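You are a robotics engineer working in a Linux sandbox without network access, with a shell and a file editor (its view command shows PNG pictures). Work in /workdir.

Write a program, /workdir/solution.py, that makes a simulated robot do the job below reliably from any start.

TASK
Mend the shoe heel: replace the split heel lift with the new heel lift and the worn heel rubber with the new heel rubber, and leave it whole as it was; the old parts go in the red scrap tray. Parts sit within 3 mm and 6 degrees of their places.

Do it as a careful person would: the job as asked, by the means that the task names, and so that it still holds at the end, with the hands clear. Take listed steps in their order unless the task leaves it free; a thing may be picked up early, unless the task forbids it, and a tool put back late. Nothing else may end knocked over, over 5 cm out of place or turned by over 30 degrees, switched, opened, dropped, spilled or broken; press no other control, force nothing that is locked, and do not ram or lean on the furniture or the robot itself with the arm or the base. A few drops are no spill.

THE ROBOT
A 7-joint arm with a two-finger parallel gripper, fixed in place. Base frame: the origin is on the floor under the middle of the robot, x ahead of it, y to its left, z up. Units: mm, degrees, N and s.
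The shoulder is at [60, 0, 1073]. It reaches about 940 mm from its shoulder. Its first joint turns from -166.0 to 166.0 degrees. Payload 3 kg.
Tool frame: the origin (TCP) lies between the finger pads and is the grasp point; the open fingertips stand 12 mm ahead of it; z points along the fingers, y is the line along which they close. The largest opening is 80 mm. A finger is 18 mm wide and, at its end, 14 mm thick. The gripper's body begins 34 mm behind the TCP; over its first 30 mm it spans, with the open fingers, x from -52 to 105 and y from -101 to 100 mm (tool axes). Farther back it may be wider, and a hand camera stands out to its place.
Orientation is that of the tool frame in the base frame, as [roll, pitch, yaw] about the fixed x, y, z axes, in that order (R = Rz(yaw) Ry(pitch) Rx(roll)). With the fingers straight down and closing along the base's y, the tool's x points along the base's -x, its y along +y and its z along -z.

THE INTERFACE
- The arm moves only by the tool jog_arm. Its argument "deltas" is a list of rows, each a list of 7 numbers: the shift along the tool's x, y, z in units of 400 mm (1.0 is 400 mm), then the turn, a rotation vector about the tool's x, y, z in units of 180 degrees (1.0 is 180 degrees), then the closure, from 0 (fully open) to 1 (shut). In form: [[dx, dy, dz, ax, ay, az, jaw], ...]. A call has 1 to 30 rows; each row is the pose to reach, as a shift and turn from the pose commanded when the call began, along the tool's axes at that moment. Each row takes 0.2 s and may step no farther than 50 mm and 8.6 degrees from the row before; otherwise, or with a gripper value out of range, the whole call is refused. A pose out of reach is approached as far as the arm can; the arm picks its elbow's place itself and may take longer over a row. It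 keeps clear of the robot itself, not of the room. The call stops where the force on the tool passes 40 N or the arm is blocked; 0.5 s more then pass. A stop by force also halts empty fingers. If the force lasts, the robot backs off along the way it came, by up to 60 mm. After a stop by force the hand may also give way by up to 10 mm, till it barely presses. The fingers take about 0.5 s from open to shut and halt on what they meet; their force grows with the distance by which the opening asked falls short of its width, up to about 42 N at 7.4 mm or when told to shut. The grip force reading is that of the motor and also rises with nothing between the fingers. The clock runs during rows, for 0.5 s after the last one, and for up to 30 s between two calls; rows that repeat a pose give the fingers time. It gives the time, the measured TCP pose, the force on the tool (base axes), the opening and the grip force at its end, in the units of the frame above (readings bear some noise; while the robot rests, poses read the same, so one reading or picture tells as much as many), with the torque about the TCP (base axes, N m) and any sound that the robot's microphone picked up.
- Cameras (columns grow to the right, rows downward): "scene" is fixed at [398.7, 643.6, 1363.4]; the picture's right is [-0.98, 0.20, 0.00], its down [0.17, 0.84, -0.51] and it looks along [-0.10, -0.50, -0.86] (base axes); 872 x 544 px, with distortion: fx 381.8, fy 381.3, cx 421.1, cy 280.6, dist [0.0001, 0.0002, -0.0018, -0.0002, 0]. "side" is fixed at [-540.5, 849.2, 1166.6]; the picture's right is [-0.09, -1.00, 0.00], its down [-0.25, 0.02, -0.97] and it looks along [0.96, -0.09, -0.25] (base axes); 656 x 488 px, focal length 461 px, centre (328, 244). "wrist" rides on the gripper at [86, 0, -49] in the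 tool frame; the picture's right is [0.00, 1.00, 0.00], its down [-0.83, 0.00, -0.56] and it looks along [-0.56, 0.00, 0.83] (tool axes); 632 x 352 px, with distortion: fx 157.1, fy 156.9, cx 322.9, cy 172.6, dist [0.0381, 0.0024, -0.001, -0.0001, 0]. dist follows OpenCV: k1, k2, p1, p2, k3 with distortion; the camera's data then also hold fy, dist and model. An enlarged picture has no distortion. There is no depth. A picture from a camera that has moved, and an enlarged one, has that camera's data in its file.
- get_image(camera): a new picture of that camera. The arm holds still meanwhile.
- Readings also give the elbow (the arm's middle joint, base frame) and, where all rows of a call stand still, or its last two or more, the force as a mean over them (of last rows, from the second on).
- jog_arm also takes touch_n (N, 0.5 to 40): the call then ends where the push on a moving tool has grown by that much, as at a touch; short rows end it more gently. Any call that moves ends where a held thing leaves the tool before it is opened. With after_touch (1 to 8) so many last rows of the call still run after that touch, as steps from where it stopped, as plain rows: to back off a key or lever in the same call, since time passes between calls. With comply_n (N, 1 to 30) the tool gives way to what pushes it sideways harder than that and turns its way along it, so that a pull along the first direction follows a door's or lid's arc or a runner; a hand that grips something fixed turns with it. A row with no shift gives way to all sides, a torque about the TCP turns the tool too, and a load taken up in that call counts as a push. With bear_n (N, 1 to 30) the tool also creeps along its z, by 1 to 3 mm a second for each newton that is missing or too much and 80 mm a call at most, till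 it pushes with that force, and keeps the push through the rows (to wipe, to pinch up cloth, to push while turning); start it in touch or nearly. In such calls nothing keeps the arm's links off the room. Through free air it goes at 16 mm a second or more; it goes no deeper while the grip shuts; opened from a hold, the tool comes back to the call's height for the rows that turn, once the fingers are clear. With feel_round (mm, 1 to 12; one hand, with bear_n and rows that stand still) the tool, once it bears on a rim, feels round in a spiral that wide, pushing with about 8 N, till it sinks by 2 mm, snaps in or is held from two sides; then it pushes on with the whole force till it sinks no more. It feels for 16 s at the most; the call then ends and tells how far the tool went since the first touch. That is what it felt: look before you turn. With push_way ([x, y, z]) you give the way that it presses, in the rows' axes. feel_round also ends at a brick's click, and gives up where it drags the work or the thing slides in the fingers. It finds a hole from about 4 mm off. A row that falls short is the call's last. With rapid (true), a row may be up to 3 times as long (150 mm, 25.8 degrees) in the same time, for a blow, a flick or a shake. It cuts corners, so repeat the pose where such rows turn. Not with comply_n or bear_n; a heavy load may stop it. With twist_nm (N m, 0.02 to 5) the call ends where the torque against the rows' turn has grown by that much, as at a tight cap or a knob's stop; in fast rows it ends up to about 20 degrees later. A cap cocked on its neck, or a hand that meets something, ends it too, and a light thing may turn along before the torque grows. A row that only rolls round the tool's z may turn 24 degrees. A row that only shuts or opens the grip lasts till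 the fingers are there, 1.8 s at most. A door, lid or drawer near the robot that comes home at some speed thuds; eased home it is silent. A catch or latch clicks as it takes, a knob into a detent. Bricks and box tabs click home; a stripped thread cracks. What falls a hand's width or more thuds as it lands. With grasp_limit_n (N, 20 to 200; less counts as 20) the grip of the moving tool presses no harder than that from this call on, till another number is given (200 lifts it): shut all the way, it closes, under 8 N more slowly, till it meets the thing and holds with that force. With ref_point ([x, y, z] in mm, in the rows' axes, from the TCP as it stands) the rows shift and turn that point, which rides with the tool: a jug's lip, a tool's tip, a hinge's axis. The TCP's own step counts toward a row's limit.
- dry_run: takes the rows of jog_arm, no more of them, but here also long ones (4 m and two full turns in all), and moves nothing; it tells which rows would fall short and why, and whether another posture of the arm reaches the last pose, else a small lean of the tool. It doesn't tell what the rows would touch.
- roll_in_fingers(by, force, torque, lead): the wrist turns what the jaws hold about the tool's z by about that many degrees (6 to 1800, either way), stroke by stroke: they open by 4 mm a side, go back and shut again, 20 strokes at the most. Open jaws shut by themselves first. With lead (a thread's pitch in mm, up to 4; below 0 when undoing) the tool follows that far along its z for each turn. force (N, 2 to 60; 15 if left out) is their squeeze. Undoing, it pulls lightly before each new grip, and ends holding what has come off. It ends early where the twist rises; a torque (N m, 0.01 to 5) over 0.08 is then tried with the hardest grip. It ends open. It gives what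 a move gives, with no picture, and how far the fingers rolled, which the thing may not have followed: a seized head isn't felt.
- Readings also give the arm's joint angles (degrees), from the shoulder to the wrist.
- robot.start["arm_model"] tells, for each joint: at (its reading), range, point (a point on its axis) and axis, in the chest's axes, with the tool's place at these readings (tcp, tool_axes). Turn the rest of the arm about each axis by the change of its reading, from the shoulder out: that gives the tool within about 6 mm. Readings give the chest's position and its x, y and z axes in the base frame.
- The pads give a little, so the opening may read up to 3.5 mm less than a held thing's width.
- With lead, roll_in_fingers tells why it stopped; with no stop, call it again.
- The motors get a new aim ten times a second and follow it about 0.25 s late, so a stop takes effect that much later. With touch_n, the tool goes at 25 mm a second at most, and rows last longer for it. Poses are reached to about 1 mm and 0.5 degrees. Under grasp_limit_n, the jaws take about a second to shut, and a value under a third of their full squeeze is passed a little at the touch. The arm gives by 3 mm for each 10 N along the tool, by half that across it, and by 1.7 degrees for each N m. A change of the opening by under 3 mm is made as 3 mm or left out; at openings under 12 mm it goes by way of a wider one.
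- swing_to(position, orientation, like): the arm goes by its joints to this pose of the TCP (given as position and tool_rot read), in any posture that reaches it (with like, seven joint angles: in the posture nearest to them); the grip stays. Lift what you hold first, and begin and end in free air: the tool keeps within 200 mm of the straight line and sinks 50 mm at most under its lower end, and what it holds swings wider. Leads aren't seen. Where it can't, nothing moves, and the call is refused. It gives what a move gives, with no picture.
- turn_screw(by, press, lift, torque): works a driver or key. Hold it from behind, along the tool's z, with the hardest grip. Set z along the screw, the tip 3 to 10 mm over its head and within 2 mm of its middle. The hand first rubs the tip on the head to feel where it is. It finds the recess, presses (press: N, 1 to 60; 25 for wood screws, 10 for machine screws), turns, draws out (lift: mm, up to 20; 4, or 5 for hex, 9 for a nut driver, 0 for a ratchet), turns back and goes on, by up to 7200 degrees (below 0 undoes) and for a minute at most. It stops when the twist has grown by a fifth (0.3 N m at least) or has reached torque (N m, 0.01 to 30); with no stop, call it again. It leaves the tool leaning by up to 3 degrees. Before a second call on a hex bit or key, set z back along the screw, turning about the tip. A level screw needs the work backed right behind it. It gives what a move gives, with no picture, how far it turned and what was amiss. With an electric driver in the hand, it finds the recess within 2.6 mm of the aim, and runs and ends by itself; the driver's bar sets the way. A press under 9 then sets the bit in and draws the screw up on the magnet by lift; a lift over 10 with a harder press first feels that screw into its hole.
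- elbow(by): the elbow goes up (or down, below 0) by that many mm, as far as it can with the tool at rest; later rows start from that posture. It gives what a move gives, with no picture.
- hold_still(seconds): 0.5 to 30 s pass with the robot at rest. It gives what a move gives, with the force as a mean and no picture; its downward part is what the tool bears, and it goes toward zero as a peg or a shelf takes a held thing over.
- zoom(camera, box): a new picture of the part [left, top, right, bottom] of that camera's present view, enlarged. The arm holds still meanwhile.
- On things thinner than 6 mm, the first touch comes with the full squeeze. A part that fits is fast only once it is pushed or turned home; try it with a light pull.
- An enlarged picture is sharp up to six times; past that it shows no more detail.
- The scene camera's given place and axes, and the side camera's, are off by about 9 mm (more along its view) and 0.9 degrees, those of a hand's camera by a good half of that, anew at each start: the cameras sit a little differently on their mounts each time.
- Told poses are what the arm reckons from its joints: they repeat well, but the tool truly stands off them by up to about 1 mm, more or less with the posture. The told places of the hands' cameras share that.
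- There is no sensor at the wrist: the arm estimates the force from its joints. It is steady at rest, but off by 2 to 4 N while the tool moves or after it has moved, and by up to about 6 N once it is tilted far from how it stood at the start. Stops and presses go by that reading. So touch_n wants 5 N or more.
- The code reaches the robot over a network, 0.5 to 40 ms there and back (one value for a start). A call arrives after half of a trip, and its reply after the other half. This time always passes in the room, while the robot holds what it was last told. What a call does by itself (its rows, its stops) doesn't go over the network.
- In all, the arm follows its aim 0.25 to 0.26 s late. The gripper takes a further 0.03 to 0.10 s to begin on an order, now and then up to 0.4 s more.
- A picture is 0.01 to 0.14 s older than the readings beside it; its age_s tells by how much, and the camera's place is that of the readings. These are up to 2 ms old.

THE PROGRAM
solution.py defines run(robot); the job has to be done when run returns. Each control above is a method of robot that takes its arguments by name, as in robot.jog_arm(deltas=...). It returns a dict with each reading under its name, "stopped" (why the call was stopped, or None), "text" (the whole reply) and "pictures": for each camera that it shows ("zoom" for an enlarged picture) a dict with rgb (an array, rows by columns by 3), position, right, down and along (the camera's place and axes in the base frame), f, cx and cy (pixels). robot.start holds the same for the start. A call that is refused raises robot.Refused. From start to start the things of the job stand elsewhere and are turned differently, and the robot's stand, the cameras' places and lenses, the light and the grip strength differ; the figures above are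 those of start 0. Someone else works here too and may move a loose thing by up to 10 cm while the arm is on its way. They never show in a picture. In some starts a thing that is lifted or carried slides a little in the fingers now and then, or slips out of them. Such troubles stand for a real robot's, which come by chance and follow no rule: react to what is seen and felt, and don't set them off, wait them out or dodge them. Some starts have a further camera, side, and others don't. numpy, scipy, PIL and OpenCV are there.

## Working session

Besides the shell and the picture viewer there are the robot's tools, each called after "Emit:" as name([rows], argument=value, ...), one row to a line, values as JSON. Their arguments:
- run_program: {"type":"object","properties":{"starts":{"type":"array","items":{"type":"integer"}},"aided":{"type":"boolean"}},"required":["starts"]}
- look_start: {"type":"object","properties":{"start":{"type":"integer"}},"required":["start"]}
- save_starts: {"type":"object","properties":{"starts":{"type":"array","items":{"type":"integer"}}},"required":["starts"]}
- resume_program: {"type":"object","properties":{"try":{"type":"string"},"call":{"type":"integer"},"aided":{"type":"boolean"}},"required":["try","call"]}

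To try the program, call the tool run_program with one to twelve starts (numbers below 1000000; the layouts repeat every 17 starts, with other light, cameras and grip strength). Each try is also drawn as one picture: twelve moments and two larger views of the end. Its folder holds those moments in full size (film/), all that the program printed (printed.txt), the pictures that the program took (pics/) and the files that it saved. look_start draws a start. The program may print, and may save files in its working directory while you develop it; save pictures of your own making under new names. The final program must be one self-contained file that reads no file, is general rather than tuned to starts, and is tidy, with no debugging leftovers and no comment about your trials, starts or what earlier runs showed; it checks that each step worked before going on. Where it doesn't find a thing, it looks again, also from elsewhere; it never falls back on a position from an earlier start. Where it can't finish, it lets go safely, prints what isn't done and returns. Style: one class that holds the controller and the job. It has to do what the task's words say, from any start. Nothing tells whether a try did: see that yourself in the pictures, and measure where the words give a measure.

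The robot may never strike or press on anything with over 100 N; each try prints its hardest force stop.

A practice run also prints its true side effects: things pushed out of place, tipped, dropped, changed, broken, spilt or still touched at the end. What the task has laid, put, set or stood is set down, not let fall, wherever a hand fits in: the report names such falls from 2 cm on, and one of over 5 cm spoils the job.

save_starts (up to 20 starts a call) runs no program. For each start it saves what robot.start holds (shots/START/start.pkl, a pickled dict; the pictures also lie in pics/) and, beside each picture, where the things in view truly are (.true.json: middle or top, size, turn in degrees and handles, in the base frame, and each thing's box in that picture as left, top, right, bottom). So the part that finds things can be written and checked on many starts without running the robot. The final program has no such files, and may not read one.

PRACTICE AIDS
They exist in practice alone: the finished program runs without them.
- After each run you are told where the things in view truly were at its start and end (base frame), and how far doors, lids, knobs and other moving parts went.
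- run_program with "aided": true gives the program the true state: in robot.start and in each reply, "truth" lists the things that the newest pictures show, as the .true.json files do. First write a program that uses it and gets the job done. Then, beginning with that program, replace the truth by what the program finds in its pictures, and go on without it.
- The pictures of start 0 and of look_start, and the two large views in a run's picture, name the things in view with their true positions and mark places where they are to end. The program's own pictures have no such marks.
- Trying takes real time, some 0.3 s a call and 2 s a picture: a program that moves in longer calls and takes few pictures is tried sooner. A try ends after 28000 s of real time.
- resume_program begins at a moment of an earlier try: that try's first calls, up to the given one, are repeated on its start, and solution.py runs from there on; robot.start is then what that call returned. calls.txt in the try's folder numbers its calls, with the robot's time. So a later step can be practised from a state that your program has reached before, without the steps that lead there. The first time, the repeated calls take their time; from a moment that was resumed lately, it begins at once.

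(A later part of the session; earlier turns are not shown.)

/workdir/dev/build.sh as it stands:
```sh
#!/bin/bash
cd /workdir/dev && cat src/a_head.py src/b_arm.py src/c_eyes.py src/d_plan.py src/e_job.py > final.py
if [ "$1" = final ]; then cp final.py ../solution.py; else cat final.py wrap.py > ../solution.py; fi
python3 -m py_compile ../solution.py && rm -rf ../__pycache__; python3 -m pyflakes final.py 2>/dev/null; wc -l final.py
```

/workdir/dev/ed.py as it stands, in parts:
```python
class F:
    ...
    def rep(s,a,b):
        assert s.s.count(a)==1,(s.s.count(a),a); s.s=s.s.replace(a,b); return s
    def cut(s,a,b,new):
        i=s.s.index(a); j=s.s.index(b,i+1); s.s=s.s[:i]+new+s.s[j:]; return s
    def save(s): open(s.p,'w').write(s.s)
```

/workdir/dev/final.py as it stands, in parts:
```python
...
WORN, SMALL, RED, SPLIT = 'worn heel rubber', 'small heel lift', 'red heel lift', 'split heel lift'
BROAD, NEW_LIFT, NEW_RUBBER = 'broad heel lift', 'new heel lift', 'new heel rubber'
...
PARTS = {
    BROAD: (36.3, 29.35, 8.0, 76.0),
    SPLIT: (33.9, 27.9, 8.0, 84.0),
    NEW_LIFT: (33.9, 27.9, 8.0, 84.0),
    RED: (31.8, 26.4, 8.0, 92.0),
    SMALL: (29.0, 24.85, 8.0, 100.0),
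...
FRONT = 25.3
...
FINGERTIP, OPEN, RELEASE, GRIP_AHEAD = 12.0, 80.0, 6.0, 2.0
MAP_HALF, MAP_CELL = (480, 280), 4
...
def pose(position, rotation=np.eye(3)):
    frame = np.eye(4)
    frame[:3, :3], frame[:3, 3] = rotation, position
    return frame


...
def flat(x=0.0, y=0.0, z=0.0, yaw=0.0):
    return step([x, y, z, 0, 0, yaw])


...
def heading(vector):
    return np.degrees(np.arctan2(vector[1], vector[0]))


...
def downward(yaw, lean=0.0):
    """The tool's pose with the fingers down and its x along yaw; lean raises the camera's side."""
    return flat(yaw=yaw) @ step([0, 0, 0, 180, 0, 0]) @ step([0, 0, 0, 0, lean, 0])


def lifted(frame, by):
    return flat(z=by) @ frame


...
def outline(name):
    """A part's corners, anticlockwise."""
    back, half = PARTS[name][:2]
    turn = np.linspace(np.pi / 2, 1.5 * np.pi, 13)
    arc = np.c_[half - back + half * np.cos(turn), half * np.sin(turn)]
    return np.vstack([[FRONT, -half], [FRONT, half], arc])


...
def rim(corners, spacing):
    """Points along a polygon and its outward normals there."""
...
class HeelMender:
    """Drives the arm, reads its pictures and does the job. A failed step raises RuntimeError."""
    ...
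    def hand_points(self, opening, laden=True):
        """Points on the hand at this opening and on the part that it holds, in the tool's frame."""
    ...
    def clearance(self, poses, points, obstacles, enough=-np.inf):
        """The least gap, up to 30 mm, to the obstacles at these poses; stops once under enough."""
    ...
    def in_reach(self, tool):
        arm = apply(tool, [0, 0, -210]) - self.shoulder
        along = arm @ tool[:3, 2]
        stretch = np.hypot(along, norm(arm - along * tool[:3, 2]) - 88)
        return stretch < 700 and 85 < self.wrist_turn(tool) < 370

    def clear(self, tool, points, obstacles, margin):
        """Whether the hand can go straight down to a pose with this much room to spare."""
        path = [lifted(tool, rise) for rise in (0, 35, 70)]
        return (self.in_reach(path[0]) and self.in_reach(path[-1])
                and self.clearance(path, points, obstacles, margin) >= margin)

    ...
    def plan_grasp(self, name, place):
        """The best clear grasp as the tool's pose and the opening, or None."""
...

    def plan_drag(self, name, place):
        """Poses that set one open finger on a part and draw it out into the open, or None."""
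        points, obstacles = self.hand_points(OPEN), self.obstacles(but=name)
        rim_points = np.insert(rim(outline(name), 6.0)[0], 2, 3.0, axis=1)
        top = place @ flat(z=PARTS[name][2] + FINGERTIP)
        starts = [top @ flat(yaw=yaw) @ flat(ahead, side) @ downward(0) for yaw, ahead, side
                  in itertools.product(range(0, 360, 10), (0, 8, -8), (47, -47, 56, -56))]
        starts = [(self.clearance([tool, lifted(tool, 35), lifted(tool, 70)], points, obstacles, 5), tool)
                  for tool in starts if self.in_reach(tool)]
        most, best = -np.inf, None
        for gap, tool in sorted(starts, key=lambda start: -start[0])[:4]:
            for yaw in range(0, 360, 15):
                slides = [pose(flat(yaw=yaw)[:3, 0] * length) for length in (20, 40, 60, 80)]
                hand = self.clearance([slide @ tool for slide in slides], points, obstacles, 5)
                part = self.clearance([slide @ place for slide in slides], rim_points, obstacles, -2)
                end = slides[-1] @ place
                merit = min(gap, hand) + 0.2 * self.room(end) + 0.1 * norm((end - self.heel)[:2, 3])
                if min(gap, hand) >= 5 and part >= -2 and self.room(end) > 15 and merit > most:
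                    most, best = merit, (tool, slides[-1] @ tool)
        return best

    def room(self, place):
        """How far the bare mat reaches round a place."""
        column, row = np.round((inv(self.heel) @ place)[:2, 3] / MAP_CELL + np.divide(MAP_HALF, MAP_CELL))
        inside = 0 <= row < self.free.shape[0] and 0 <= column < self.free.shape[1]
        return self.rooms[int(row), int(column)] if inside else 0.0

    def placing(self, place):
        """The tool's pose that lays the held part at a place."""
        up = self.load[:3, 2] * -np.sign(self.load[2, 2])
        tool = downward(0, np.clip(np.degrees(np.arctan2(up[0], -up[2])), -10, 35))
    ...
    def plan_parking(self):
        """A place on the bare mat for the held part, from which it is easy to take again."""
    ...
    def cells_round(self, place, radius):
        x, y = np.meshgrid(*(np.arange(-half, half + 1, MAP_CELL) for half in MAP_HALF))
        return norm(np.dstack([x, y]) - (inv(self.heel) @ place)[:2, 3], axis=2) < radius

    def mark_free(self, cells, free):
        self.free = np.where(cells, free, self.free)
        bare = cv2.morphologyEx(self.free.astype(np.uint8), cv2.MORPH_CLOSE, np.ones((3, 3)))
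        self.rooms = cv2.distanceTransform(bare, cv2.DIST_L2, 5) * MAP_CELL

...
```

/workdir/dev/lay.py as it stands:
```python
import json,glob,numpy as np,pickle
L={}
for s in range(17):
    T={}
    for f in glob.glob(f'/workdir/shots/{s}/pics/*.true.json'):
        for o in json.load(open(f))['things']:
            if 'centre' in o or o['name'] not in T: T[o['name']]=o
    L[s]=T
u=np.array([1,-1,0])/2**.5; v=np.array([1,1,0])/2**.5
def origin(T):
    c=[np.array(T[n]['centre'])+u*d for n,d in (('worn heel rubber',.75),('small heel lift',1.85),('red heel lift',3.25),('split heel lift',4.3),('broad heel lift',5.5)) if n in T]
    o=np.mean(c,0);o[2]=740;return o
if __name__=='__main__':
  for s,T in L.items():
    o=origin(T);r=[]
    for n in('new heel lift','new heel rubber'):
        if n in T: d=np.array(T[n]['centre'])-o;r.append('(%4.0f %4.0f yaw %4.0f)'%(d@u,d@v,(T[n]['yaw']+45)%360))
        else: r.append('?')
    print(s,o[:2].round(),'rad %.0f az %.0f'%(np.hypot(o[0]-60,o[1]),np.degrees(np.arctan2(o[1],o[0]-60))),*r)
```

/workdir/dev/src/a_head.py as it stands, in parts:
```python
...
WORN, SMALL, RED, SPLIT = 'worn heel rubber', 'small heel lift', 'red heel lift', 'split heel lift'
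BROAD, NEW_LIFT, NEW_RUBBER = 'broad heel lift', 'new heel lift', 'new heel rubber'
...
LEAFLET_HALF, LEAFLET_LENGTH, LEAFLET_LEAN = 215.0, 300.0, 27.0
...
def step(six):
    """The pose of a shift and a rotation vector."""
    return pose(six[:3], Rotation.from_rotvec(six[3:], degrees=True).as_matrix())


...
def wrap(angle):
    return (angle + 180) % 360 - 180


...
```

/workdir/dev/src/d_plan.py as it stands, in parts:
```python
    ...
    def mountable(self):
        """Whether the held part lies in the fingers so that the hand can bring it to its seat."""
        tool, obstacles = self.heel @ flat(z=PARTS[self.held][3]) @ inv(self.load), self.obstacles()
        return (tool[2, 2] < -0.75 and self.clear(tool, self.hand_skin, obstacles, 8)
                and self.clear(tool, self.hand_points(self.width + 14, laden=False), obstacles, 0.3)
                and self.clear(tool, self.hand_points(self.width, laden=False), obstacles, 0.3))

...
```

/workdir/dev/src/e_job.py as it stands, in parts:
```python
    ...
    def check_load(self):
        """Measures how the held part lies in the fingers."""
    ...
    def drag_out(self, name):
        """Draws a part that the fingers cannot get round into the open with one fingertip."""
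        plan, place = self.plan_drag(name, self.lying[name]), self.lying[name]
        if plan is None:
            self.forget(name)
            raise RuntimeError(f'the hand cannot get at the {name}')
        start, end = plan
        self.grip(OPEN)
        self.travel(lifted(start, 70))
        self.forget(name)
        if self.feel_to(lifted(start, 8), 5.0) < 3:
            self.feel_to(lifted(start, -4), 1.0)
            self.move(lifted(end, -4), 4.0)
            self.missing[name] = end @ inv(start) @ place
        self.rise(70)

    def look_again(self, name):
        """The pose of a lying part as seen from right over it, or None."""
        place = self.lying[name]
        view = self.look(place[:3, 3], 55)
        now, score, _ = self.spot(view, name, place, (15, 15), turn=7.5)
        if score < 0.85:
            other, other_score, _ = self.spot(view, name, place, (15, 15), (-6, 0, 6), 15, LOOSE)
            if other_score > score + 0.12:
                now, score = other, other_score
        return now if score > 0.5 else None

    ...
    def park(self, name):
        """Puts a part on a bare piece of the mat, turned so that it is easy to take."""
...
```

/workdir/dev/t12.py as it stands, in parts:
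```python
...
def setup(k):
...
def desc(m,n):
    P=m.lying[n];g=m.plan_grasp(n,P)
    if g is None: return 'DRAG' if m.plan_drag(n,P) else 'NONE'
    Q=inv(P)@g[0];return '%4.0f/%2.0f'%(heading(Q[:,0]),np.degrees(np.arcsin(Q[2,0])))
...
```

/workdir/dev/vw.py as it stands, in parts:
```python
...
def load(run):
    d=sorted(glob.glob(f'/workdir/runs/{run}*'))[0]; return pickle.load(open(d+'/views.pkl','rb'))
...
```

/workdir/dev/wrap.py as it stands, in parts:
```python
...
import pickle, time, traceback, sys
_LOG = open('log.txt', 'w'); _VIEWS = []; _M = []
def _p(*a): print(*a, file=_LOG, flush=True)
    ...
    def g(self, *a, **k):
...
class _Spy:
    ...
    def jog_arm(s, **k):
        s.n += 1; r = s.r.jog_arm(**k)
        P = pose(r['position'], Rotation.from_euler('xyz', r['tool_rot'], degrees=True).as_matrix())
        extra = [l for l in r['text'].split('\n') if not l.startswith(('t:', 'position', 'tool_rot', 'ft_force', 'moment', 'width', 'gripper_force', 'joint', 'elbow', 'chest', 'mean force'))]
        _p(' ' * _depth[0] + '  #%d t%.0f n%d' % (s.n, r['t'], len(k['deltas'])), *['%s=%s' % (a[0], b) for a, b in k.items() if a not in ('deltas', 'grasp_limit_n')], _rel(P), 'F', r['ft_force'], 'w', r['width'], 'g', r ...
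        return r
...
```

```bash
cd /workdir/dev; grep -n -i 'leaflet' ../runs/010_start9/log.txt | cut -c1-260 | head; awk '/SET_DOWN \(-45.0 -100.0/{c++} c==1' ../runs/010_start9/log.txt | head -32 | cut -c1-220; python3 -c "
from lay import L,origin
exec(open('final.py').read())
for k in range(17):
    T=L[k];H=flat(*origin(T),-45)
    out=[]
    for n in ('new heel lift','new heel rubber','heel leaflet'):
        if n in T:
            o=T[n];P=inv(H)@flat(*o['centre'],o['yaw']);out.append('%s (%.0f %.0f y%.0f)'%(n[-7:],P[0,3],P[1,3],heading(P[:,0])))
    print(k,np.round(H[:2,3]),*out)
"
```

```text
2:   truth broad lift (376.0 463.0 820.0 y-45.0 p-0.0 r0.0) new lift (357.0 546.0 744.0 y-12.0 p-0.0 r0.0) red lift (377.0 461.0 836.0 y-45.0 p-0.0 r0.0) small lift (378.0 461.0 844.0 y-45.0 p-0.0 r0.0) new rubber (167.0 489.0 744.0 y51.0 p0.0 r0.0) split lift
29: matches v7 leaflet [[215.0, -10.0], [21 -> [[0.98 (18.0 148.0 0.0 y0.0 p0.0 r0.0)]] 0.6s
30: matches v8 leaflet [[215.0, -10.0], [21 -> [[0.99 (24.0 146.0 0.0 y0.0 p0.0 r0.0)]] 0.6s
31: matches v9 leaflet [[215.0, -10.0], [21 -> [[0.98 (32.0 146.0 0.0 y0.0 p0.0 r0.0)]] 0.5s
 SET_DOWN (-45.0 -100.0 0.0 y-90.0 p0.0 r0.0) 14
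    #79 t138 n15 (-45.2 -101.4 84.6 y-89.8 p0.0 r0.2) F [-0.7, 0.4, 0.9] w 51.7 g 33.0 
  CHECK_LOAD 
     truth red lift (-45.3 -95.6 73.9 y-90.1 p0.0 r0.0)
   fit v19 red heel lift (-45.1 -99.6 70.2 y-89.8 p-0.0 r-0.2) -> [(-45.2 -98.7 69.8 y-89.9 p-0.1 r0.5) 0.96] 0.0s
   load [-0.7, -0.3, -1.0, 0.8, 0.2, -0.2]
    #81 t139 n3 (-45.2 -103.0 60.0 y-89.7 p0.0 r0.2) F [-0.2, -0.6, 1.3] w 51.7 g 32.9 
    #82 t141 n7 t=10.0 (-44.1 -102.8 29.0 y-89.9 p0.4 r-0.0) F [-0.1, -0.2, 1.7] w 0.0 g 24.8 stopped in row 7: the held thing left the tool
  !! the red heel lift is not in the fingers
 !! the red heel lift is not in the fingers
BACK_OFF 
   #83 t143 n3 (-44.3 -102.6 29.0 y-89.9 p0.5 r-0.0) F [-0.1, -0.3, 1.9] w 67.1 g 0.0 
   #84 t146 n14 (-44.3 -102.9 164.5 y-89.9 p0.5 r-0.0) F [0.1, -0.1, 0.3] w 67.1 g 0.1 
   #85 t147 n3 (-44.2 -103.0 164.8 y-89.9 p0.5 r-0.0) F [-0.4, -0.4, 0.1] w 80.1 g 0.0 
PARK red heel lift
 FIND_PART red heel lift
    #86 t151 n15 (-98.6 -102.8 190.2 y-0.1 p0.0 r-0.1) F [0.3, -0.5, 0.8] w 80.1 g 0.2 
    truth red lift (-44.6 -94.9 3.9 y-90.1 p0.0 r0.0)
  spot v20 red heel lift (-44.1 -102.8 0.0 y0.0 p0.0 r0.0) -> [(-43.9 -97.3 -0.0 y-90.2 p0.0 r0.0) 0.96] 1.5s
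 PICK_UP red heel lift
  plan_grasp red heel lift (-43.9 -97.3 -0.0 y-90.2 p0.0 r0.0) -> [(-43.9 -99.3 13.2 y-90.2 p0.0 r-0.0) 70.80] 0.1s
    #88 t154 n3 (-98.6 -102.8 190.2 y-0.2 p0.0 r-0.1) F [0.4, -0.5, 0.8] w 71.0 g 0.0 
    #89 t157 n15 (-44.4 -98.7 83.6 y-90.2 p0.2 r-0.1) F [-1.1, -0.6, 0.8] w 71.0 g 0.0 
  spot v21 red heel lift (-43.9 -97.3 -0.0 y-90.2 p0.0 r0.0) -> [(-43.4 -98.1 -0.1 y-90.0 p0.1 r0.1) 1.00] 0.1s
    #91 t160 n12 t=10.0 (-44.0 -100.4 25.1 y-90.1 p0.2 r-0.1) F [0.0, 0.4, 1.6] w 71.0 g 0.0 
    #92 t162 n6 t=10.0 (-42.9 -100.0 12.9 y-90.1 p0.2 r-0.1) F [-0.3, -0.1, 1.8] w 71.0 g 0.0 
    #93 t164 n3 (-42.9 -100.2 12.9 y-90.1 p0.2 r-0.1) F [-0.1, 0.2, 1.8] w 0.0 g 25.4 
  !! the red heel lift is not in the fingers
 !! the red heel lift is not in the fingers
BACK_OFF 
   #94 t165 n3 (-42.9 -100.2 12.9 y-90.1 p0.2 r-0.1) F [-0.2, 0.3, 1.8] w 66.6 g 0.1 
   #95 t169 n16 (-43.3 -100.1 165.6 y-90.1 p0.2 r-0.1) F [0.5, -0.3, -0.8] w 66.6 g 0.0 
0 [415. 636.] el lift (-196 -114 y96)  rubber (-90 -73 y-114)
1 [415. 565.] el lift (-129 6 y-21)  rubber (-49 -87 y-144)
2 [415. 495.] el lift (-77 -123 y149)  rubber (-87 -33 y-29) leaflet (88 196 y3)
3 [344. 495.] el lift (77 -88 y-42)  rubber (-120 -35 y130)
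4 [379. 530.] el lift (-121 -97 y-4)  rubber (-102 11 y-64)
5 [309. 601.] el lift (-130 72 y153)  rubber (-14 72 y125)
6 [344. 495.] el lift (-52 -101 y-140)  rubber (-229 28 y-119) leaflet (73 208 y-5)
7 [415. 636.] el lift (-280 -103 y-74)  rubber (-129 -69 y-49)
8 [450. 601.] el lift (-114 16 y15)  rubber (-216 -37 y-44)
9 [379. 459.] el lift (-77 46 y33)  rubber (-171 -129 y96) leaflet (27 229 y0)
10 [379. 459.] el lift (-230 -29 y-148)  rubber (-132 -48 y78)
11 [379. 459.] el lift (-139 35 y-21)  rubber (-184 -104 y171)
12 [273. 565.] el lift (-167 -34 y-43)  rubber (-74 -111 y-57)
13 [450. 601.] el lift (-107 42 y45)  rubber (-44 -126 y133)
14 [450. 530.] el lift (-173 -102 y-68)  rubber (-66 37 y121)
15 [309. 459.] el lift (-234 -44 y122)  rubber (-78 39 y-113)
16 [379. 601.] el lift (-218 -56 y10)  rubber (-37 -118 y21)
```

```bash
cd /workdir/dev; python3 vw.py 010_start9 8,9,10,31 1 2
```

```text
(no output)
```

View /workdir/v/a.png

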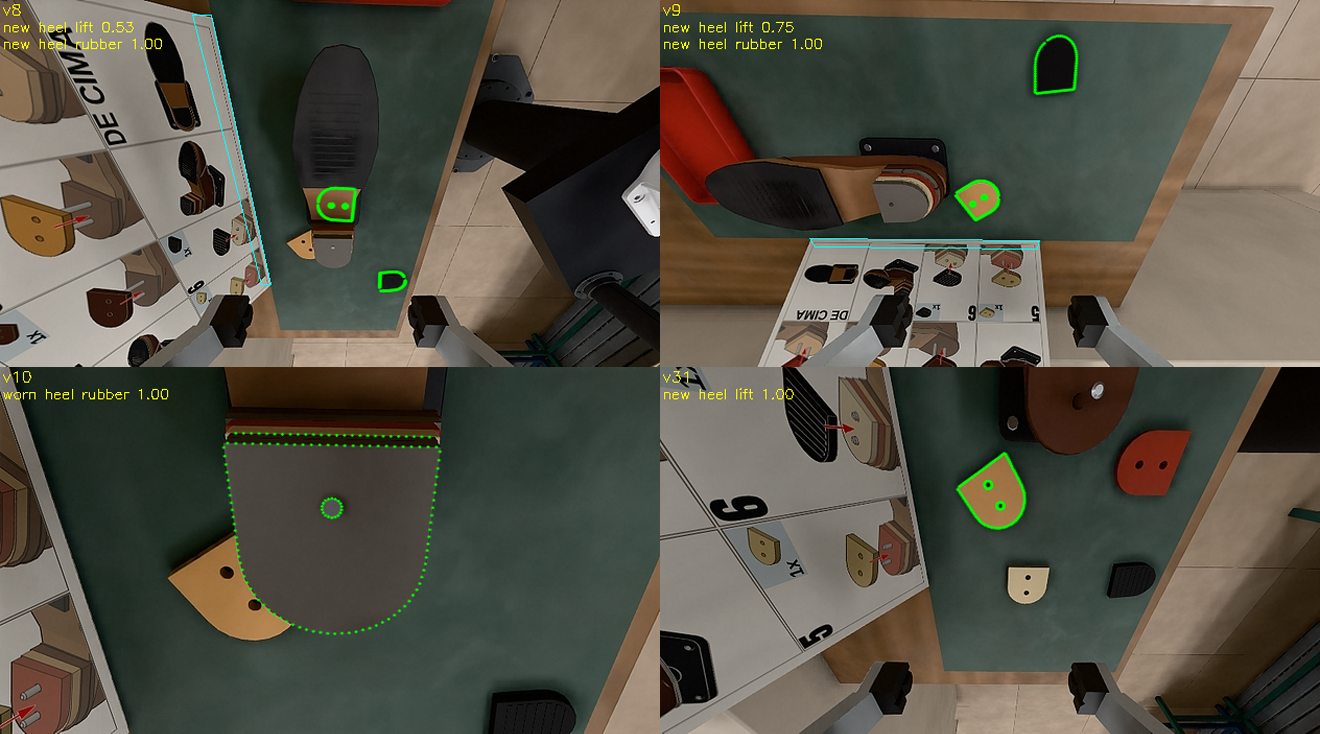

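```bash
cd /workdir/dev; python3 -c "
from lay import L
for k in (2,6,9): print(L[k]['heel leaflet'])
"; grep -H 'leaflet \[' ../runs/0{07,08,09,10}*/log.txt | sed 's/.*runs.//; s/log.txt.*->//' | sort | awk '{print}' | cut -c1-80 | sort -t/ -k1,1 -k2,2r | awk -F/ '!s[$1]++'
cat > t13.py <<'E'
from t12 import *
m,v0=setup(9);m.leaflet=m.heel@step([24,136,0,-LEAFLET_LEAN,0,0])
m.lying[SMALL]=m.heel@flat(-180,5);m.lying[RED]=m.heel@flat(-45,-100,0,-90)
print(desc(m,NEW_LIFT))
for n in (SMALL,RED,NEW_RUBBER):
    p=m.lying.pop(n);print('without',n,desc(m,NEW_LIFT));m.lying[n]=p
m.leaflet=m.heel@step([24,160,0,-LEAFLET_LEAN,0,0]);print(desc(m,NEW_LIFT))
E
python3 t13.py
```

```text
{'name': 'heel leaflet', 'centre': [615.0, 571.0, 873.0], 'size': [420.0, 193.0, 265.0], 'yaw': -42.0, 'tilt': 0, 'foot_top_z': [740.0, 1005.0], 'box': [35, 245, 428, 484]}
{'name': 'heel leaflet', 'centre': [543.0, 590.0, 873.0], 'size': [420.0, 193.0, 265.0], 'yaw': -50.0, 'tilt': 0, 'foot_top_z': [740.0, 1005.0], 'box': [112, 61, 473, 420]}
{'name': 'heel leaflet', 'centre': [560.0, 602.0, 873.0], 'size': [420.0, 193.0, 265.0], 'yaw': -45.0, 'tilt': 0, 'foot_top_z': [740.0, 1005.0], 'box': [66, 59, 427, 423]}
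007_start1/ [[1.03 (-52.0 118.0 0.0 y2.0 p0.0 r0.0)]] 0.6s
007_start2/ [[0.97 (86.0 110.0 0.0 y4.0 p0.0 r0.0)]] 0.6s
007_start3/ [[1.00 (-12.0 136.0 0.0 y1.0 p0.0 r0.0)]] 0.6s
007_start6/ [[1.01 (60.0 122.0 0.0 y-5.0 p0.0 r0.0)]] 0.6s
008_start1/ [[1.03 (-52.0 118.0 0.0 y2.0 p0.0 r0.0)]] 1.2s
008_start14/ [[0.99 (-26.0 132.0 0.0 y3.0 p0.0 r0.0)]] 0.6s
008_start15/ [[1.02 (88.0 142.0 0.0 y-1.0 p0.0 r0.0)]] 0.6s
008_start5/ [[1.01 (18.0 146.0 0.0 y-0.0 p0.0 r0.0)]] 0.7s
008_start7/ [[1.13 (-58.0 92.0 0.0 y-0.0 p0.0 r0.0)]] 0.6s
008_start9/ [[1.01 (18.0 146.0 0.0 y-0.0 p0.0 r0.0)]] 0.9s
010_start14/ [[1.00 (-26.0 132.0 0.0 y3.0 p0.0 r0.0)]] 0.5s
010_start3/ [[1.01 (-10.0 138.0 0.0 y1.0 p0.0 r0.0)]] 0.5s
010_start5/ [[1.02 (16.0 146.0 0.0 y0.0 p0.0 r0.0)]] 0.5s
010_start9/ [[0.99 (24.0 146.0 0.0 y0.0 p0.0 r0.0)]] 0.6s
NONE
without small heel lift DRAG
without red heel lift NONE
without new heel rubber DRAG
NONEgrep: ../runs/009*/log.txt: No such file or directory
```

```bash
cd /workdir/dev; grep -v '^ *#' ../runs/010_start14/log.txt | cut -c1-200 | sed -n '/MAKE_HANDY/,/REFIT red/p'; grep -B12 -A3 'left the tool' ../runs/010_start14/log.txt | cut -c1-220
```

```text
MAKE_HANDY new heel rubber
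 PARK new heel rubber
  PICK_UP new heel rubber
   plan_grasp new heel rubber (-66.5 37.9 -0.0 y121.4 p-0.0 r0.0) -> None 0.2s
   DRAG_OUT new heel rubber
    plan_drag new heel rubber (-66.5 37.9 -0.0 y121.4 p-0.0 r0.0) -> [(-107.7 -0.8 21.0 y-38.6 p0.0 r0.0) (-164.2 -57.5 21.0 y-38.6 p0.0 r0.0)] 0.7s
  FIND_PART new heel rubber
     truth new rubber (-123.8 -19.4 3.9 y120.1 p0.0 r0.0)
   spot v29 new heel rubber (-123.0 -18.7 0.0 y-0.0 p0.0 r0.0) -> [(-123.3 -18.5 0.0 y120.2 p0.0 r-0.0) 0.99] 1.8s
  PICK_UP new heel rubber
   plan_grasp new heel rubber (-123.3 -18.5 0.0 y120.2 p0.0 r-0.0) -> [(-122.9 -19.1 13.2 y-149.8 p-0.0 r0.0) 70.10] 0.2s
   spot v30 new heel rubber (-123.3 -18.5 0.0 y120.2 p0.0 r-0.0) -> [(-123.9 -18.6 -0.0 y120.4 p0.0 r0.1) 1.00] 0.1s
   CHECK_LOAD 
      truth new rubber (-123.8 -19.4 73.9 y120.1 p0.0 r0.0)
    fit v31 new heel rubber (-123.7 -19.1 69.6 y120.4 p0.1 r0.2) -> [(-123.5 -18.8 69.5 y120.6 p0.4 r0.4) 0.89] 0.0s
    load [2.2, -0.5, 0.2, -0.3, -0.3, -89.8]
  plan_parking  -> (-165.0 -100.0 0.0 y-0.0 p0.0 r0.0) 0.2s
    truth new rubber (-220.6 -99.4 115.9 y-89.9 p0.0 r0.0)
  SET_DOWN (-165.0 -100.0 0.0 y-0.0 p0.0 r0.0) 14
   CHECK_LOAD 
      truth new rubber (-165.5 -100.7 74.9 y0.1 p0.0 r0.0)
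    fit v33 new heel rubber (-164.9 -100.0 70.5 y-0.1 p0.4 r-0.1) -> [(-164.8 -99.8 70.7 y0.1 p0.4 r0.1) 0.92] 0.0s
    load [2.4, -0.6, 0.3, -0.2, -0.5, -89.6]
REFIT red heel lift
   plan_grasp new heel rubber (-165.0 -100.0 0.0 y-0.0 p0.0 r0.0) -> [(-163.0 -100.0 13.2 y-0.0 p0.0 r0.0) 64.60] 0.1s
     #195 t326 n3 (-42.2 0.2 165.4 y0.1 p-0.1 r0.2) F [-0.8, 0.0, -0.4] w 65.7 g 0.1 
     #196 t328 n8 (-162.6 -99.9 83.1 y0.1 p-0.1 r0.2) F [-0.6, 1.2, 1.2] w 65.7 g 0.0 
   spot v44 new heel rubber (-165.0 -100.0 0.0 y-0.0 p0.0 r0.0) -> [(-164.9 -100.2 0.0 y-0.2 p0.1 r-0.0) 1.00] 0.1s
     #198 t331 n12 t=10.0 (-162.7 -100.1 25.4 y0.2 p-0.1 r0.2) F [-2.7, 0.4, 0.3] w 65.7 g 0.1 
     #199 t333 n7 t=10.0 (-163.1 -99.6 13.9 y-0.4 p0.4 r0.1) F [-2.2, 1.0, 0.0] w 65.7 g 0.0 
     #200 t335 n3 (-163.1 -99.5 13.9 y-0.4 p0.3 r0.0) F [-1.9, 0.2, 2.6] w 44.3 g 40.1 
     #201 t337 n9 (-162.7 -100.7 83.1 y-0.4 p0.4 r0.1) F [-1.2, 0.6, -0.2] w 44.3 g 41.0 
   CHECK_LOAD 
      truth new rubber (-165.5 -100.7 73.9 y0.1 p0.0 r0.0)
    fit v45 new heel rubber (-164.7 -101.5 69.6 y-0.2 p0.0 r-0.0) -> [(-164.6 -100.6 69.3 y-0.4 p0.0 r-0.3) 0.94] 0.0s
    load [0.2, 0.2, -0.6, -0.3, 0.2, -0.0]
    #203 t339 n8 (-45.5 -2.5 162.9 y0.3 p-0.2 r0.2) F [-0.8, 1.3, -2.2] w 0.0 g 29.3 heard: thud stopped in row 6: the held thing left the tool
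  !! the new heel rubber is not in the fingers
 !! the new heel rubber is not in the fingers
BACK_OFF 
```

```bash
cd /workdir/dev; cat ed.py; cat > e4.py <<'E'
from ed import F
F('d_plan').cut('    def plan_drag(', '    def room(', '''    def plan_drag(self, name, place):
        """Poses that set one open finger on a part and draw it out into the open, or None."""
        points, obstacles = self.hand_points(OPEN), self.obstacles(but=name)
        edge = np.insert(rim(outline(name), 6.0)[0], 2, 3.0, axis=1)
        starts, slides = [], []
        for lean, side, ahead, yaw in itertools.product((0, 25, -12), (47, -47, 56, -56), (0, 8, -8),
                                                        range(0, 360, 10)):
            tip = place @ flat(z=PARTS[name][2], yaw=yaw) @ flat(ahead) @ downward(0, lean)
            tool = tip @ flat(9 * np.sign(lean), side, -FINGERTIP)
            if self.clear(tool, points, obstacles, 5):
                gap = self.clearance([tool, lifted(tool, 35)], points, obstacles)
                starts.append((0.1 * (abs(lean) + abs(side) + abs(ahead)) - min(gap, 15), tool))
        for length, yaw in itertools.product((40, 60, 80, 100), range(0, 360, 15)):
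            path = [pose(flat(yaw=yaw)[:3, 0] * part) for part in np.linspace(0, length, 6)[1:]]
            end = path[-1] @ place
            if self.room(end) > 15 and self.clearance([k @ place for k in path], edge, obstacles, -2) >= -2:
                near = 0.3 * max(0, norm((end - pose(self.shoulder))[:2, 3]) - 700)
                slides.append((near - self.room(end) - 0.3 * norm((end - self.heel)[:2, 3]), path))
        starts = [tool for _, tool in sorted(starts, key=lambda start: start[0])[:60]]
        plans = []
        for _, path in sorted(slides, key=lambda slide: slide[0]):
            tool = next((tool for tool in starts if self.in_reach(path[-1] @ tool)
                         and self.clearance([k @ tool for k in path], points, obstacles, 5) >= 5), None)
            if tool is not None:
                plans.append((tool, path[-1] @ tool))
                if self.plan_grasp(name, path[-1] @ place):
                    return plans[-1]
        return plans[0] if plans else None

''').save()
E
python3 e4.py; ./build.sh
cat > t12.py <<'E'
import pickle,time,sys
exec(open('/workdir/dev/final.py').read())
from lay import L,origin
V0={1:108,2:100,3:126,5:136,6:112,7:82,9:136,14:122,15:132}
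def setup(k):
    class R: pass
    r=R();r.start=pickle.load(open(f'../shots/{k}/start.pkl','rb'));m=HeelMender(r);T=L[k]
    m.heel=flat(*origin(T),-45);m.tray=m.heel@flat(306,-35);v0=V0.get(k,105)
    m.leaflet=m.heel@step([0,v0,0,-LEAFLET_LEAN,0,0])
    m.free=np.zeros((141,241),bool);x,y=np.meshgrid(*(np.arange(-h,h+1,4) for h in MAP_HALF))
    m.mark_free(True,(x>-365)&(x<405)&(y>-168)&(y<np.where(abs(x)<215,min(132,v0),132))&~((x>-40)&(x<210)&(abs(y)<45))&~((x>251)&(x<361)&(abs(y+35)<85)))
    for n in (NEW_LIFT,NEW_RUBBER):
        o=T[n];m.lying[n]=flat(*o['centre'][:2],740,o['yaw'])@flat((PARTS[n][0]-FRONT)/2);m.mark_free(m.cells_round(m.lying[n],30),False)
    m.stack=[BROAD,SPLIT,RED,SMALL];return m,v0
def uv(m,P): return np.round((inv(m.heel)@P)[:2,3]).astype(int).tolist()
def desc(m,n):
    P=m.lying[n];g=m.plan_grasp(n,P)
    if g is None:
        d=m.plan_drag(n,P)
        if not d: return 'NONE'
        E=d[1]@inv(d[0])@P
        return ('DRAG' if m.plan_grasp(n,E) else 'DRAG?')+'%s/%.0f'%(uv(m,E),np.degrees(np.arcsin(d[0][2,0])))
    Q=inv(P)@g[0];return '%4.0f/%2.0f'%(heading(Q[:,0]),np.degrees(np.arcsin(Q[2,0])))
if __name__=='__main__':
  rng=np.random.default_rng(0)
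  for k in range(int(sys.argv[1]),17,2):
    t=time.time();m,v0=setup(k);out=[]
    for n in (NEW_LIFT,NEW_RUBBER):
        out.append(desc(m,n))
        if out[-1].startswith('DRAG'):
            d=m.plan_drag(n,m.lying[n]);m.mark_free(m.cells_round(m.lying[n],45),True);m.lying[n]=d[1]@inv(d[0])@m.lying[n]
    for n in (SMALL,RED):
        m.held=n;m.load=inv(flat(GRIP_AHEAD,0,13.5)@downward(0));m.width=50;m.lying[n]=m.plan_parking();m.held=None;out.append(uv(m,m.lying[n]))
    bad=[];nd=nq=0
    for i in range(24):
        n=(NEW_LIFT,NEW_RUBBER,RED,SMALL)[i%4];P0=m.lying[n]
        while 1:
            P=pose(flat(yaw=rng.uniform(0,360))[:3,0]*rng.uniform(50,100))@P0@flat(yaw=rng.uniform(-20,20));u,v=uv(m,P)
            if -150<v<140 and m.clearance([P],np.insert(rim(outline(n),4)[0],2,3,axis=1),m.obstacles(n))>3: break
        m.lying[n]=P;d=desc(m,n);nd+=d.startswith('DRAG');m.lying[n]=P0
        if d=='NONE' or '?' in d: bad.append((uv(m,P),d))
    print(k,'v0 %.0f'%v0,*out,'drags',nd,bad,'%.0fs'%(time.time()-t),flush=True)
E
export OMP_NUM_THREADS=1 OPENBLAS_NUM_THREADS=1; python3 t12.py 0 > o0.txt & python3 t12.py 1 > o1.txt; wait; sort -n o0.txt o1.txt
```

```text
class F:
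    def __init__(s,n): s.p='/workdir/dev/src/'+n+'.py'; s.s=open(s.p).read()
    def rep(s,a,b):
        assert s.s.count(a)==1,(s.s.count(a),a); s.s=s.s.replace(a,b); return s
    def cut(s,a,b,new):
        i=s.s.index(a); j=s.s.index(b,i+1); s.s=s.s[:i]+new+s.s[j:]; return s
    def save(s): open(s.p,'w').write(s.s)
1197 final.py
0 v0 105   -0/ 0   -0/ 0 [-165, -10] [-300, -100] drags 7 [] 25s
1 v0 108  -18/ 0   -0/ 0 [-180, -85] [-240, 5] drags 8 [([-62, 53], 'DRAG?[-120, 68]/0')] 24s
2 v0 100   90/ 0   -0/12 [-195, -10] [-270, -85] drags 4 [] 17s
3 v0 126 DRAG[177, -116]/0   90/ 0 [-210, 20] [-225, -85] drags 1 [] 11s
4 v0 105    0/ 0    6/12 [-210, 5] [-225, -100] drags 2 [] 12s
5 v0 136   90/ 0 NONE [-105, -85] [-195, -25] drags 11 [([57, 84], 'NONE'), ([53, 96], 'NONE'), ([47, 100], 'NONE'), ([64, 77], 'NONE')] 37s
6 v0 112    0/ 0   -0/ 0 [-165, -70] [-270, -70] drags 3 [] 18s
7 v0 82   -0/ 0  -90/ 0 [0, -115] [-210, -40] drags 12 [] 30s
8 v0 105   12/ 0   -0/ 0 [-105, -85] [-300, -100] drags 9 [] 22s
9 v0 136 DRAG[-170, 22]/0   -0/ 0 [-255, -40] [-75, -100] drags 0 [] 7s
10 v0 105    0/ 0    0/ 0 [-300, 50] [-30, -100] drags 0 [] 3s
11 v0 105 DRAG[-235, 33]/0  180/ 0 [-135, -10] [-75, -100] drags 2 [] 19s
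12 v0 105    0/ 0  -12/ 0 [-270, 5] [-255, -100] drags 3 [] 9s
13 v0 105 -102/ 0   90/ 0 [-135, -70] [-240, -25] drags 8 [] 24s
14 v0 122    0/ 0 DRAG[-163, 12]/0 [-255, -40] [-60, -100] drags 0 [] 6s
15 v0 132   -0/ 0 DRAG[-175, 64]/0 [-105, -85] [-285, 50] drags 5 [] 33s
16 v0 105    0/ 0    6/ 0 [-135, 20] [-135, -100] drags 2 [] 6s
```

```bash
cd /workdir/dev; python3 t13.py; cat > t14.py <<'E'
from t12 import *
m,v0=setup(5);m.lying={}
for stack in ([BROAD,NEW_LIFT],[BROAD,NEW_LIFT,RED,SMALL]):
  m.stack=stack;obs=m.obstacles()
  print(len(stack))
  for v in (105,90,75,62):
    row=[]
    for u in (-50,-20,10,40,70,100,140,180):
        place=m.heel@flat(u,v,0,30);ok=''
        for tag,opening,sides in (('o',80,(47,-47,56,-56)),('s',0,(0,10,-10))):
            pts=m.hand_points(opening)
            for lean in (0,-12,12,25,35):
                if any(m.clear(place@flat(z=8,yaw=yaw)@flat(ahead)@downward(0,lean)@flat(9*np.sign(lean),side,-12),pts,obs,4) for side in sides for ahead in (0,10,-10) for yaw in range(0,360,10)): ok+='%s%d'%(tag,lean);break
        row.append('%8s'%(ok or '-'))
    print(v,*row,flush=True)
E
python3 t14.py
```

```text
DRAG[-170, 74]/0
without small heel lift DRAG[-170, 22]/0
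without red heel lift DRAG[-170, 74]/0
without new heel rubber DRAG[-170, 74]/0
DRAG[-170, 74]/0
2
105     o0s0       o0       o0        -        -        -        -       o0
90     o0s0       o0       o0        -        -        -        -       o0
75     o0s0       o0        -        -        -        -        -       o0
62    o0s35       o0        -        -        -        -        -      o12
4
105     o0s0       o0       o0        -        -        -        -       o0
90     o0s0       o0       o0        -        -        -        -       o0
75     o0s0       o0        -        -        -        -        -       o0
62    o0s35       o0        -        -        -        -        -      o12
```

```bash
cd /workdir/dev; grep -v '^ *#' ../runs/010_start5/log.txt | cut -c1-200 | sed -n '/REFIT new heel lift/,/REFIT red/p'
```

```text
REFIT new heel lift
 PUT_ON new heel lift
  PICK_UP new heel lift
   plan_grasp new heel lift (-135.1 77.1 -0.0 y154.7 p0.0 r0.0) -> [(-131.2 75.3 13.2 y-115.3 p0.0 r0.0) 77.20] 0.2s
   spot v24 new heel lift (-135.1 77.1 -0.0 y154.7 p0.0 r0.0) -> [(-134.0 73.8 -0.1 y153.1 p0.0 r0.2) 0.87] 0.1s
   CHECK_LOAD 
      truth new lift (-130.7 71.7 74.4 y153.2 p0.0 r0.0)
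    fit v25 new heel lift (-134.6 74.0 69.8 y153.1 p0.0 r0.2) -> [(-133.8 74.2 69.0 y152.9 p-0.2 r-0.1) 0.76] 0.0s
    load [1.7, -4.4, -0.3, -0.1, 0.1, -90.3]
  PARK new heel lift
   plan_parking  -> (-255.0 -100.0 0.0 y0.0 p0.0 r0.0) 0.5s
     truth new lift (-310.4 -99.4 116.4 y-89.8 p0.0 r0.0)
   SET_DOWN (-255.0 -100.0 0.0 y0.0 p0.0 r0.0) 14
    CHECK_LOAD 
       truth new lift (-260.2 -99.9 76.4 y0.2 p0.0 r0.0)tilt1
     fit v27 new heel lift (-255.7 -99.4 71.4 y0.1 p0.0 r0.0) -> [(-255.7 -99.8 71.4 y0.4 p0.2 r0.5) 0.94] 0.0s
     load [1.3, -4.4, -0.2, 0.2, -0.3, -90.0]
  PICK_UP new heel lift
   plan_grasp new heel lift (-255.0 -100.0 0.0 y0.0 p0.0 r0.0) -> [(-253.0 -100.0 13.2 y0.0 p0.0 r0.0) 73.80] 0.1s
     truth new lift (-260.2 -99.9 4.4 y0.2 p0.0 r0.0)
   spot v28 new heel lift (-255.0 -100.0 0.0 y0.0 p0.0 r0.0) -> [(-255.7 -99.3 -0.1 y-0.2 p0.1 r0.0) 1.00] 0.1s
   CHECK_LOAD 
      truth new lift (-260.2 -99.9 75.4 y0.2 p0.0 r0.0)
    fit v29 new heel lift (-255.8 -99.9 70.6 y-0.1 p0.0 r0.2) -> [(-256.3 -99.6 69.9 y-0.3 p-0.1 r0.0) 0.98] 0.0s
    load [-0.3, -0.0, -0.4, -0.1, 0.3, -0.1]
    truth new lift (-47.7 0.6 156.4 y0.2 p0.0 r0.0)
  fit_edges v30 pin_edges (-0.0 -0.0 0.0 y0.0 p0.0 r0.0) -> [(-0.1 -0.1 -0.0 y0.0 p0.0 r0.0) 0.88] 0.0s
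  CHECK_LOAD 
     truth new lift (-3.9 -0.7 129.4 y0.2 p0.0 r0.0)
   fit v31 new heel lift (-0.2 -0.2 124.0 y0.2 p-0.2 r0.1) -> [(-0.2 -0.1 124.1 y0.2 p-0.2 r0.1) 0.97] 0.0s
   load [-0.3, 0.0, -0.4, -0.2, 0.3, -0.2]
   truth new lift (-3.9 -0.7 88.4 y0.2 p0.0 r0.0)
 uppermost v32 [broad heel lift new heel lift] -> [new heel lift (-0.1 -0.2 83.7 y0.1 p-0.1 r-0.0)] 0.2s
MAKE_HANDY new heel rubber
 PARK new heel rubber
  PICK_UP new heel rubber
   plan_grasp new heel rubber (-14.6 75.2 -0.0 y125.5 p-0.0 r-0.0) -> None 0.3s
   DRAG_OUT new heel rubber
    plan_drag new heel rubber (-14.6 75.2 -0.0 y125.5 p-0.0 r-0.0) -> [(-69.8 87.5 21.0 y-94.5 p0.0 r-0.0) (-149.8 87.2 21.0 y-94.5 p0.0 r-0.0)] 1.4s
  FIND_PART new heel rubber
     truth new rubber (-93.2 71.1 4.4 y126.2 p0.0 r0.0)
   spot v33 new heel rubber (-94.6 74.9 0.0 y0.0 p0.0 r0.0) -> [(-94.3 72.6 0.0 y126.5 p-0.0 r0.0) 0.84] 1.2s
  PICK_UP new heel rubber
   plan_grasp new heel rubber (-94.3 72.6 0.0 y126.5 p-0.0 r0.0) -> [(-97.6 73.5 13.2 y-71.5 p0.0 r0.0) 72.33] 0.2s
   spot v34 new heel rubber (-94.3 72.6 0.0 y126.5 p-0.0 r0.0) -> [(-93.5 71.7 -0.1 y126.5 p-0.2 r0.0) 1.00] 0.1s
   CHECK_LOAD 
      truth new rubber (-96.8 73.2 75.4 y119.2 p0.0 r0.0)
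    fit v35 new heel rubber (-93.0 72.1 70.4 y126.4 p-0.1 r0.0) -> [(-94.6 70.1 72.5 y119.9 p-2.4 r0.6) 0.77] 0.0s
    load [5.3, 1.3, 2.4, 3.3, -0.4, -168.4]
  plan_parking  -> (-255.0 -100.0 0.0 y-45.0 p0.0 r0.0) 0.5s
    truth new rubber (-310.4 -99.4 116.4 y-169.8 p0.0 r0.0)
  SET_DOWN (-255.0 -100.0 0.0 y-45.0 p0.0 r0.0) 14
   CHECK_LOAD 
      truth new rubber (-252.4 -103.4 73.4 y-45.8 p0.0 r0.0)tilt2
    fit v37 new heel rubber (-254.6 -100.0 70.5 y-45.2 p-0.3 r0.0) -> [(-254.5 -99.9 70.5 y-45.3 p-0.3 r0.1) 0.76] 0.0s
    load [5.3, 1.2, 2.4, 3.2, -0.5, -168.5]
REFIT red heel lift
```

```bash
cd /workdir/dev; cat > e4.py <<'E'
from ed import F
F('d_plan').cut('    def plan_drag(', '    def room(', '''    def plan_drag(self, name, place, margin):
        """Poses that set one open finger on a part and draw it out into the open, or None."""
        points, obstacles = self.hand_points(OPEN), self.obstacles(but=name)
        edge = np.insert(rim(outline(name), 6.0)[0], 2, 3.0, axis=1)
        starts, slides, plans = [], [], []
        for lean, side, ahead, yaw in itertools.product((0, 25, -12), (47, -47, 55, -55, 62, -62),
                                                        (0, 8, -8), range(0, 360, 10)):
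            tip = place @ flat(z=PARTS[name][2], yaw=yaw) @ flat(ahead) @ downward(0, lean)
            tool = tip @ flat(9 * np.sign(lean), side, -FINGERTIP)
            if self.clear(tool, points, obstacles, margin):
                gap = self.clearance([tool, lifted(tool, 35)], points, obstacles)
                starts.append((0.2 * (abs(lean) + abs(side) + abs(ahead)) - min(gap, 15), tool))
        for length, yaw in itertools.product((40, 60, 80, 100), range(0, 360, 15)):
            path = [pose(flat(yaw=yaw)[:3, 0] * way) for way in np.linspace(0, length, 6)[1:]]
            end = path[-1] @ place
            if self.room(end) > 15 and self.clearance([k @ place for k in path], edge, obstacles, -2) >= -2:
                far = max(0, norm(end[:2, 3] - self.shoulder[:2]) - 700)
                slides.append((0.3 * (far - norm((end - self.heel)[:2, 3])) - self.room(end), path))
        starts = [tool for _, tool in sorted(starts, key=lambda start: start[0])[:60]]
        for _, path in sorted(slides, key=lambda slide: slide[0]):
            for tool in starts:
                if (self.in_reach(path[-1] @ tool)
                        and self.clearance([k @ tool for k in path], points, obstacles, margin) >= margin):
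                    plans.append((tool, path[-1] @ tool))
                    if self.plan_grasp(name, path[-1] @ place):
                        return plans[-1]
                    break
        return plans[0] if plans else None

''').save()
F('e_job').rep('''        plan, place = self.plan_drag(name, self.lying[name]), self.lying[name]
''','''        place = self.lying[name]
        plan = self.plan_drag(name, place, 5) or self.plan_drag(name, place, 2)
''').save()
E
python3 e4.py; ./build.sh
python3 - <<'E'
s=open('/workdir/dev/t12.py').read()
s=s.replace("d=m.plan_drag(n,P)\n","d=m.plan_drag(n,P,5) or m.plan_drag(n,P,2)\n")
i=s.index("    for n in (NEW_LIFT,NEW_RUBBER):\n        out.append");j=s.index("    for n in (SMALL,RED):")
s=s[:i]+s[j:]
s=s.replace("    bad=[];nd=nq=0","    m.stack=[BROAD];out.append(desc(m,NEW_LIFT));m.stack=[BROAD,NEW_LIFT];out.append(desc(m,NEW_RUBBER));bad=[];nd=nq=0")
s=s.replace("        m.lying[n]=P;d=desc","        m.stack=[BROAD,NEW_LIFT,RED,SMALL][:(1,4,2,3)[i%4]];m.lying[n]=P;d=desc")
open('/workdir/dev/t12.py','w').write(s)
E
export OMP_NUM_THREADS=1 OPENBLAS_NUM_THREADS=1; python3 t12.py 0 > o0.txt & python3 t12.py 1 > o1.txt; wait; sort -n o0.txt o1.txt
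```

```text
1198 final.py
0 v0 105 [-165, -10] [-300, -100]   -0/ 0   -0/ 0 drags 7 [] 20s
1 v0 108 [-180, -85] [-240, 5]  -18/ 0   -0/ 0 drags 8 [] 19s
2 v0 100 [-195, -10] [-270, -85]   90/ 0   -0/12 drags 4 [] 15s
3 v0 126 [-210, 20] [-225, -85] DRAG[177, -116]/0   90/ 0 drags 1 [] 8s
4 v0 105 [-210, 5] [-225, -100]    0/ 0  -90/ 0 drags 2 [] 11s
5 v0 136 [-105, -85] [-195, -25]   90/ 0 NONE drags 9 [([67, 80], 'NONE'), ([57, 84], 'NONE'), ([53, 96], 'NONE')] 40s
6 v0 112 [-165, -70] [-270, -70]    0/ 0   -0/ 0 drags 3 [] 24s
7 v0 82 [0, -115] [-210, -40]   -0/ 0  -90/ 0 drags 11 [] 29s
8 v0 105 [-105, -85] [-300, -100]   18/ 0   -0/ 0 drags 9 [] 27s
9 v0 136 [-180, 5] [-270, -55] DRAG[-170, 74]/0   -0/ 0 drags 0 [] 6s
10 v0 105 [-300, 50] [-30, -100]    0/ 0    0/ 0 drags 0 [] 3s
11 v0 105 [-75, -100] [-240, 5] DRAG[-204, 73]/-12  180/ 0 drags 2 [] 17s
12 v0 105 [-270, 5] [-255, -100]    0/ 0  -12/ 0 drags 3 [] 10s
13 v0 105 [-135, -70] [-240, -25] -108/ 0   90/ 0 drags 7 [] 21s
14 v0 122 [-180, 20] [-270, -40]    0/ 0 DRAG[-92, -58]/25 drags 4 [] 15s
15 v0 132 [-105, -85] [-180, 65]   -0/ 0 DRAG[-149, -32]/0 drags 5 [] 27s
16 v0 105 [-135, 20] [-135, -100]    0/ 0    6/ 0 drags 2 [] 6s
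```

```bash
cd /workdir/dev; cat > e4.py <<'E'
from ed import F
F('a_head').rep("SPLIT: ((0.18, -0.20, -0.6)","SPLIT: ((0.18, -0.26, -0.6)").rep("NEW_LIFT: ((0.38, -0.90, -0.2)","NEW_LIFT: ((0.38, -1.10, -0.2)").rep("WORN: ((0.18, -0.16, -0.8)","WORN: ((0.18, -0.24, -0.8)").save()
F('e_job').rep('''        if not (self.check_load() and self.mountable()):
''','''        if not (self.check_load() and self.mountable()):
            self.park(name)
''').save()
E
python3 e4.py
python3 - <<'E'
s=open('/workdir/dev/wrap.py').read()
s=s.replace('''        s.n += 1; r = s.r.jog_arm(**k)
''','''        s.n += 1; m = _M[0]; drop = False
        if _FUZZ and m.held and 'bear_n' not in k and s.drops < 5 and (inv(m.heel) @ m.tool)[2, 3] > 40:
            for i in range(len(k['deltas']) + 2):
                if _RNG.random() < _FUZZ:
                    i = min(i, len(k['deltas']) - 1); d = k['deltas']; jaw = 1 - min(80, m.width + 10) / 80
                    k['deltas'] = d[:i] + [r[:6] + [jaw] for r in (d[i:i + 3] + d[-1:] * 3)[:3]]; drop = True; s.drops += 1; break
        r = s.r.jog_arm(**k)
        if drop: r['stopped'] = 'the held thing left the tool'; r['text'] += '\\nFUZZ DROP'
''').replace("    T = {}\n","    T = {}; drops = 0\n").replace("_LOG = open(","_FUZZ = FUZZRATE; _RNG = np.random.default_rng()\n_LOG = open(")
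open('/workdir/dev/wrap.py','w').write(s)
E
cat > build.sh <<'E'
#!/bin/bash
cd /workdir/dev && cat src/a_head.py src/b_arm.py src/c_eyes.py src/d_plan.py src/e_job.py > final.py
if [ "$1" = final ]; then cp final.py ../solution.py; else cat final.py wrap.py | sed "s/FUZZRATE/${1:-0}/" > ../solution.py; fi
python3 -m py_compile ../solution.py && rm -rf ../__pycache__; python3 -m pyflakes final.py 2>/dev/null; wc -l final.py
E
./build.sh 0
```

```text
1199 final.py
```

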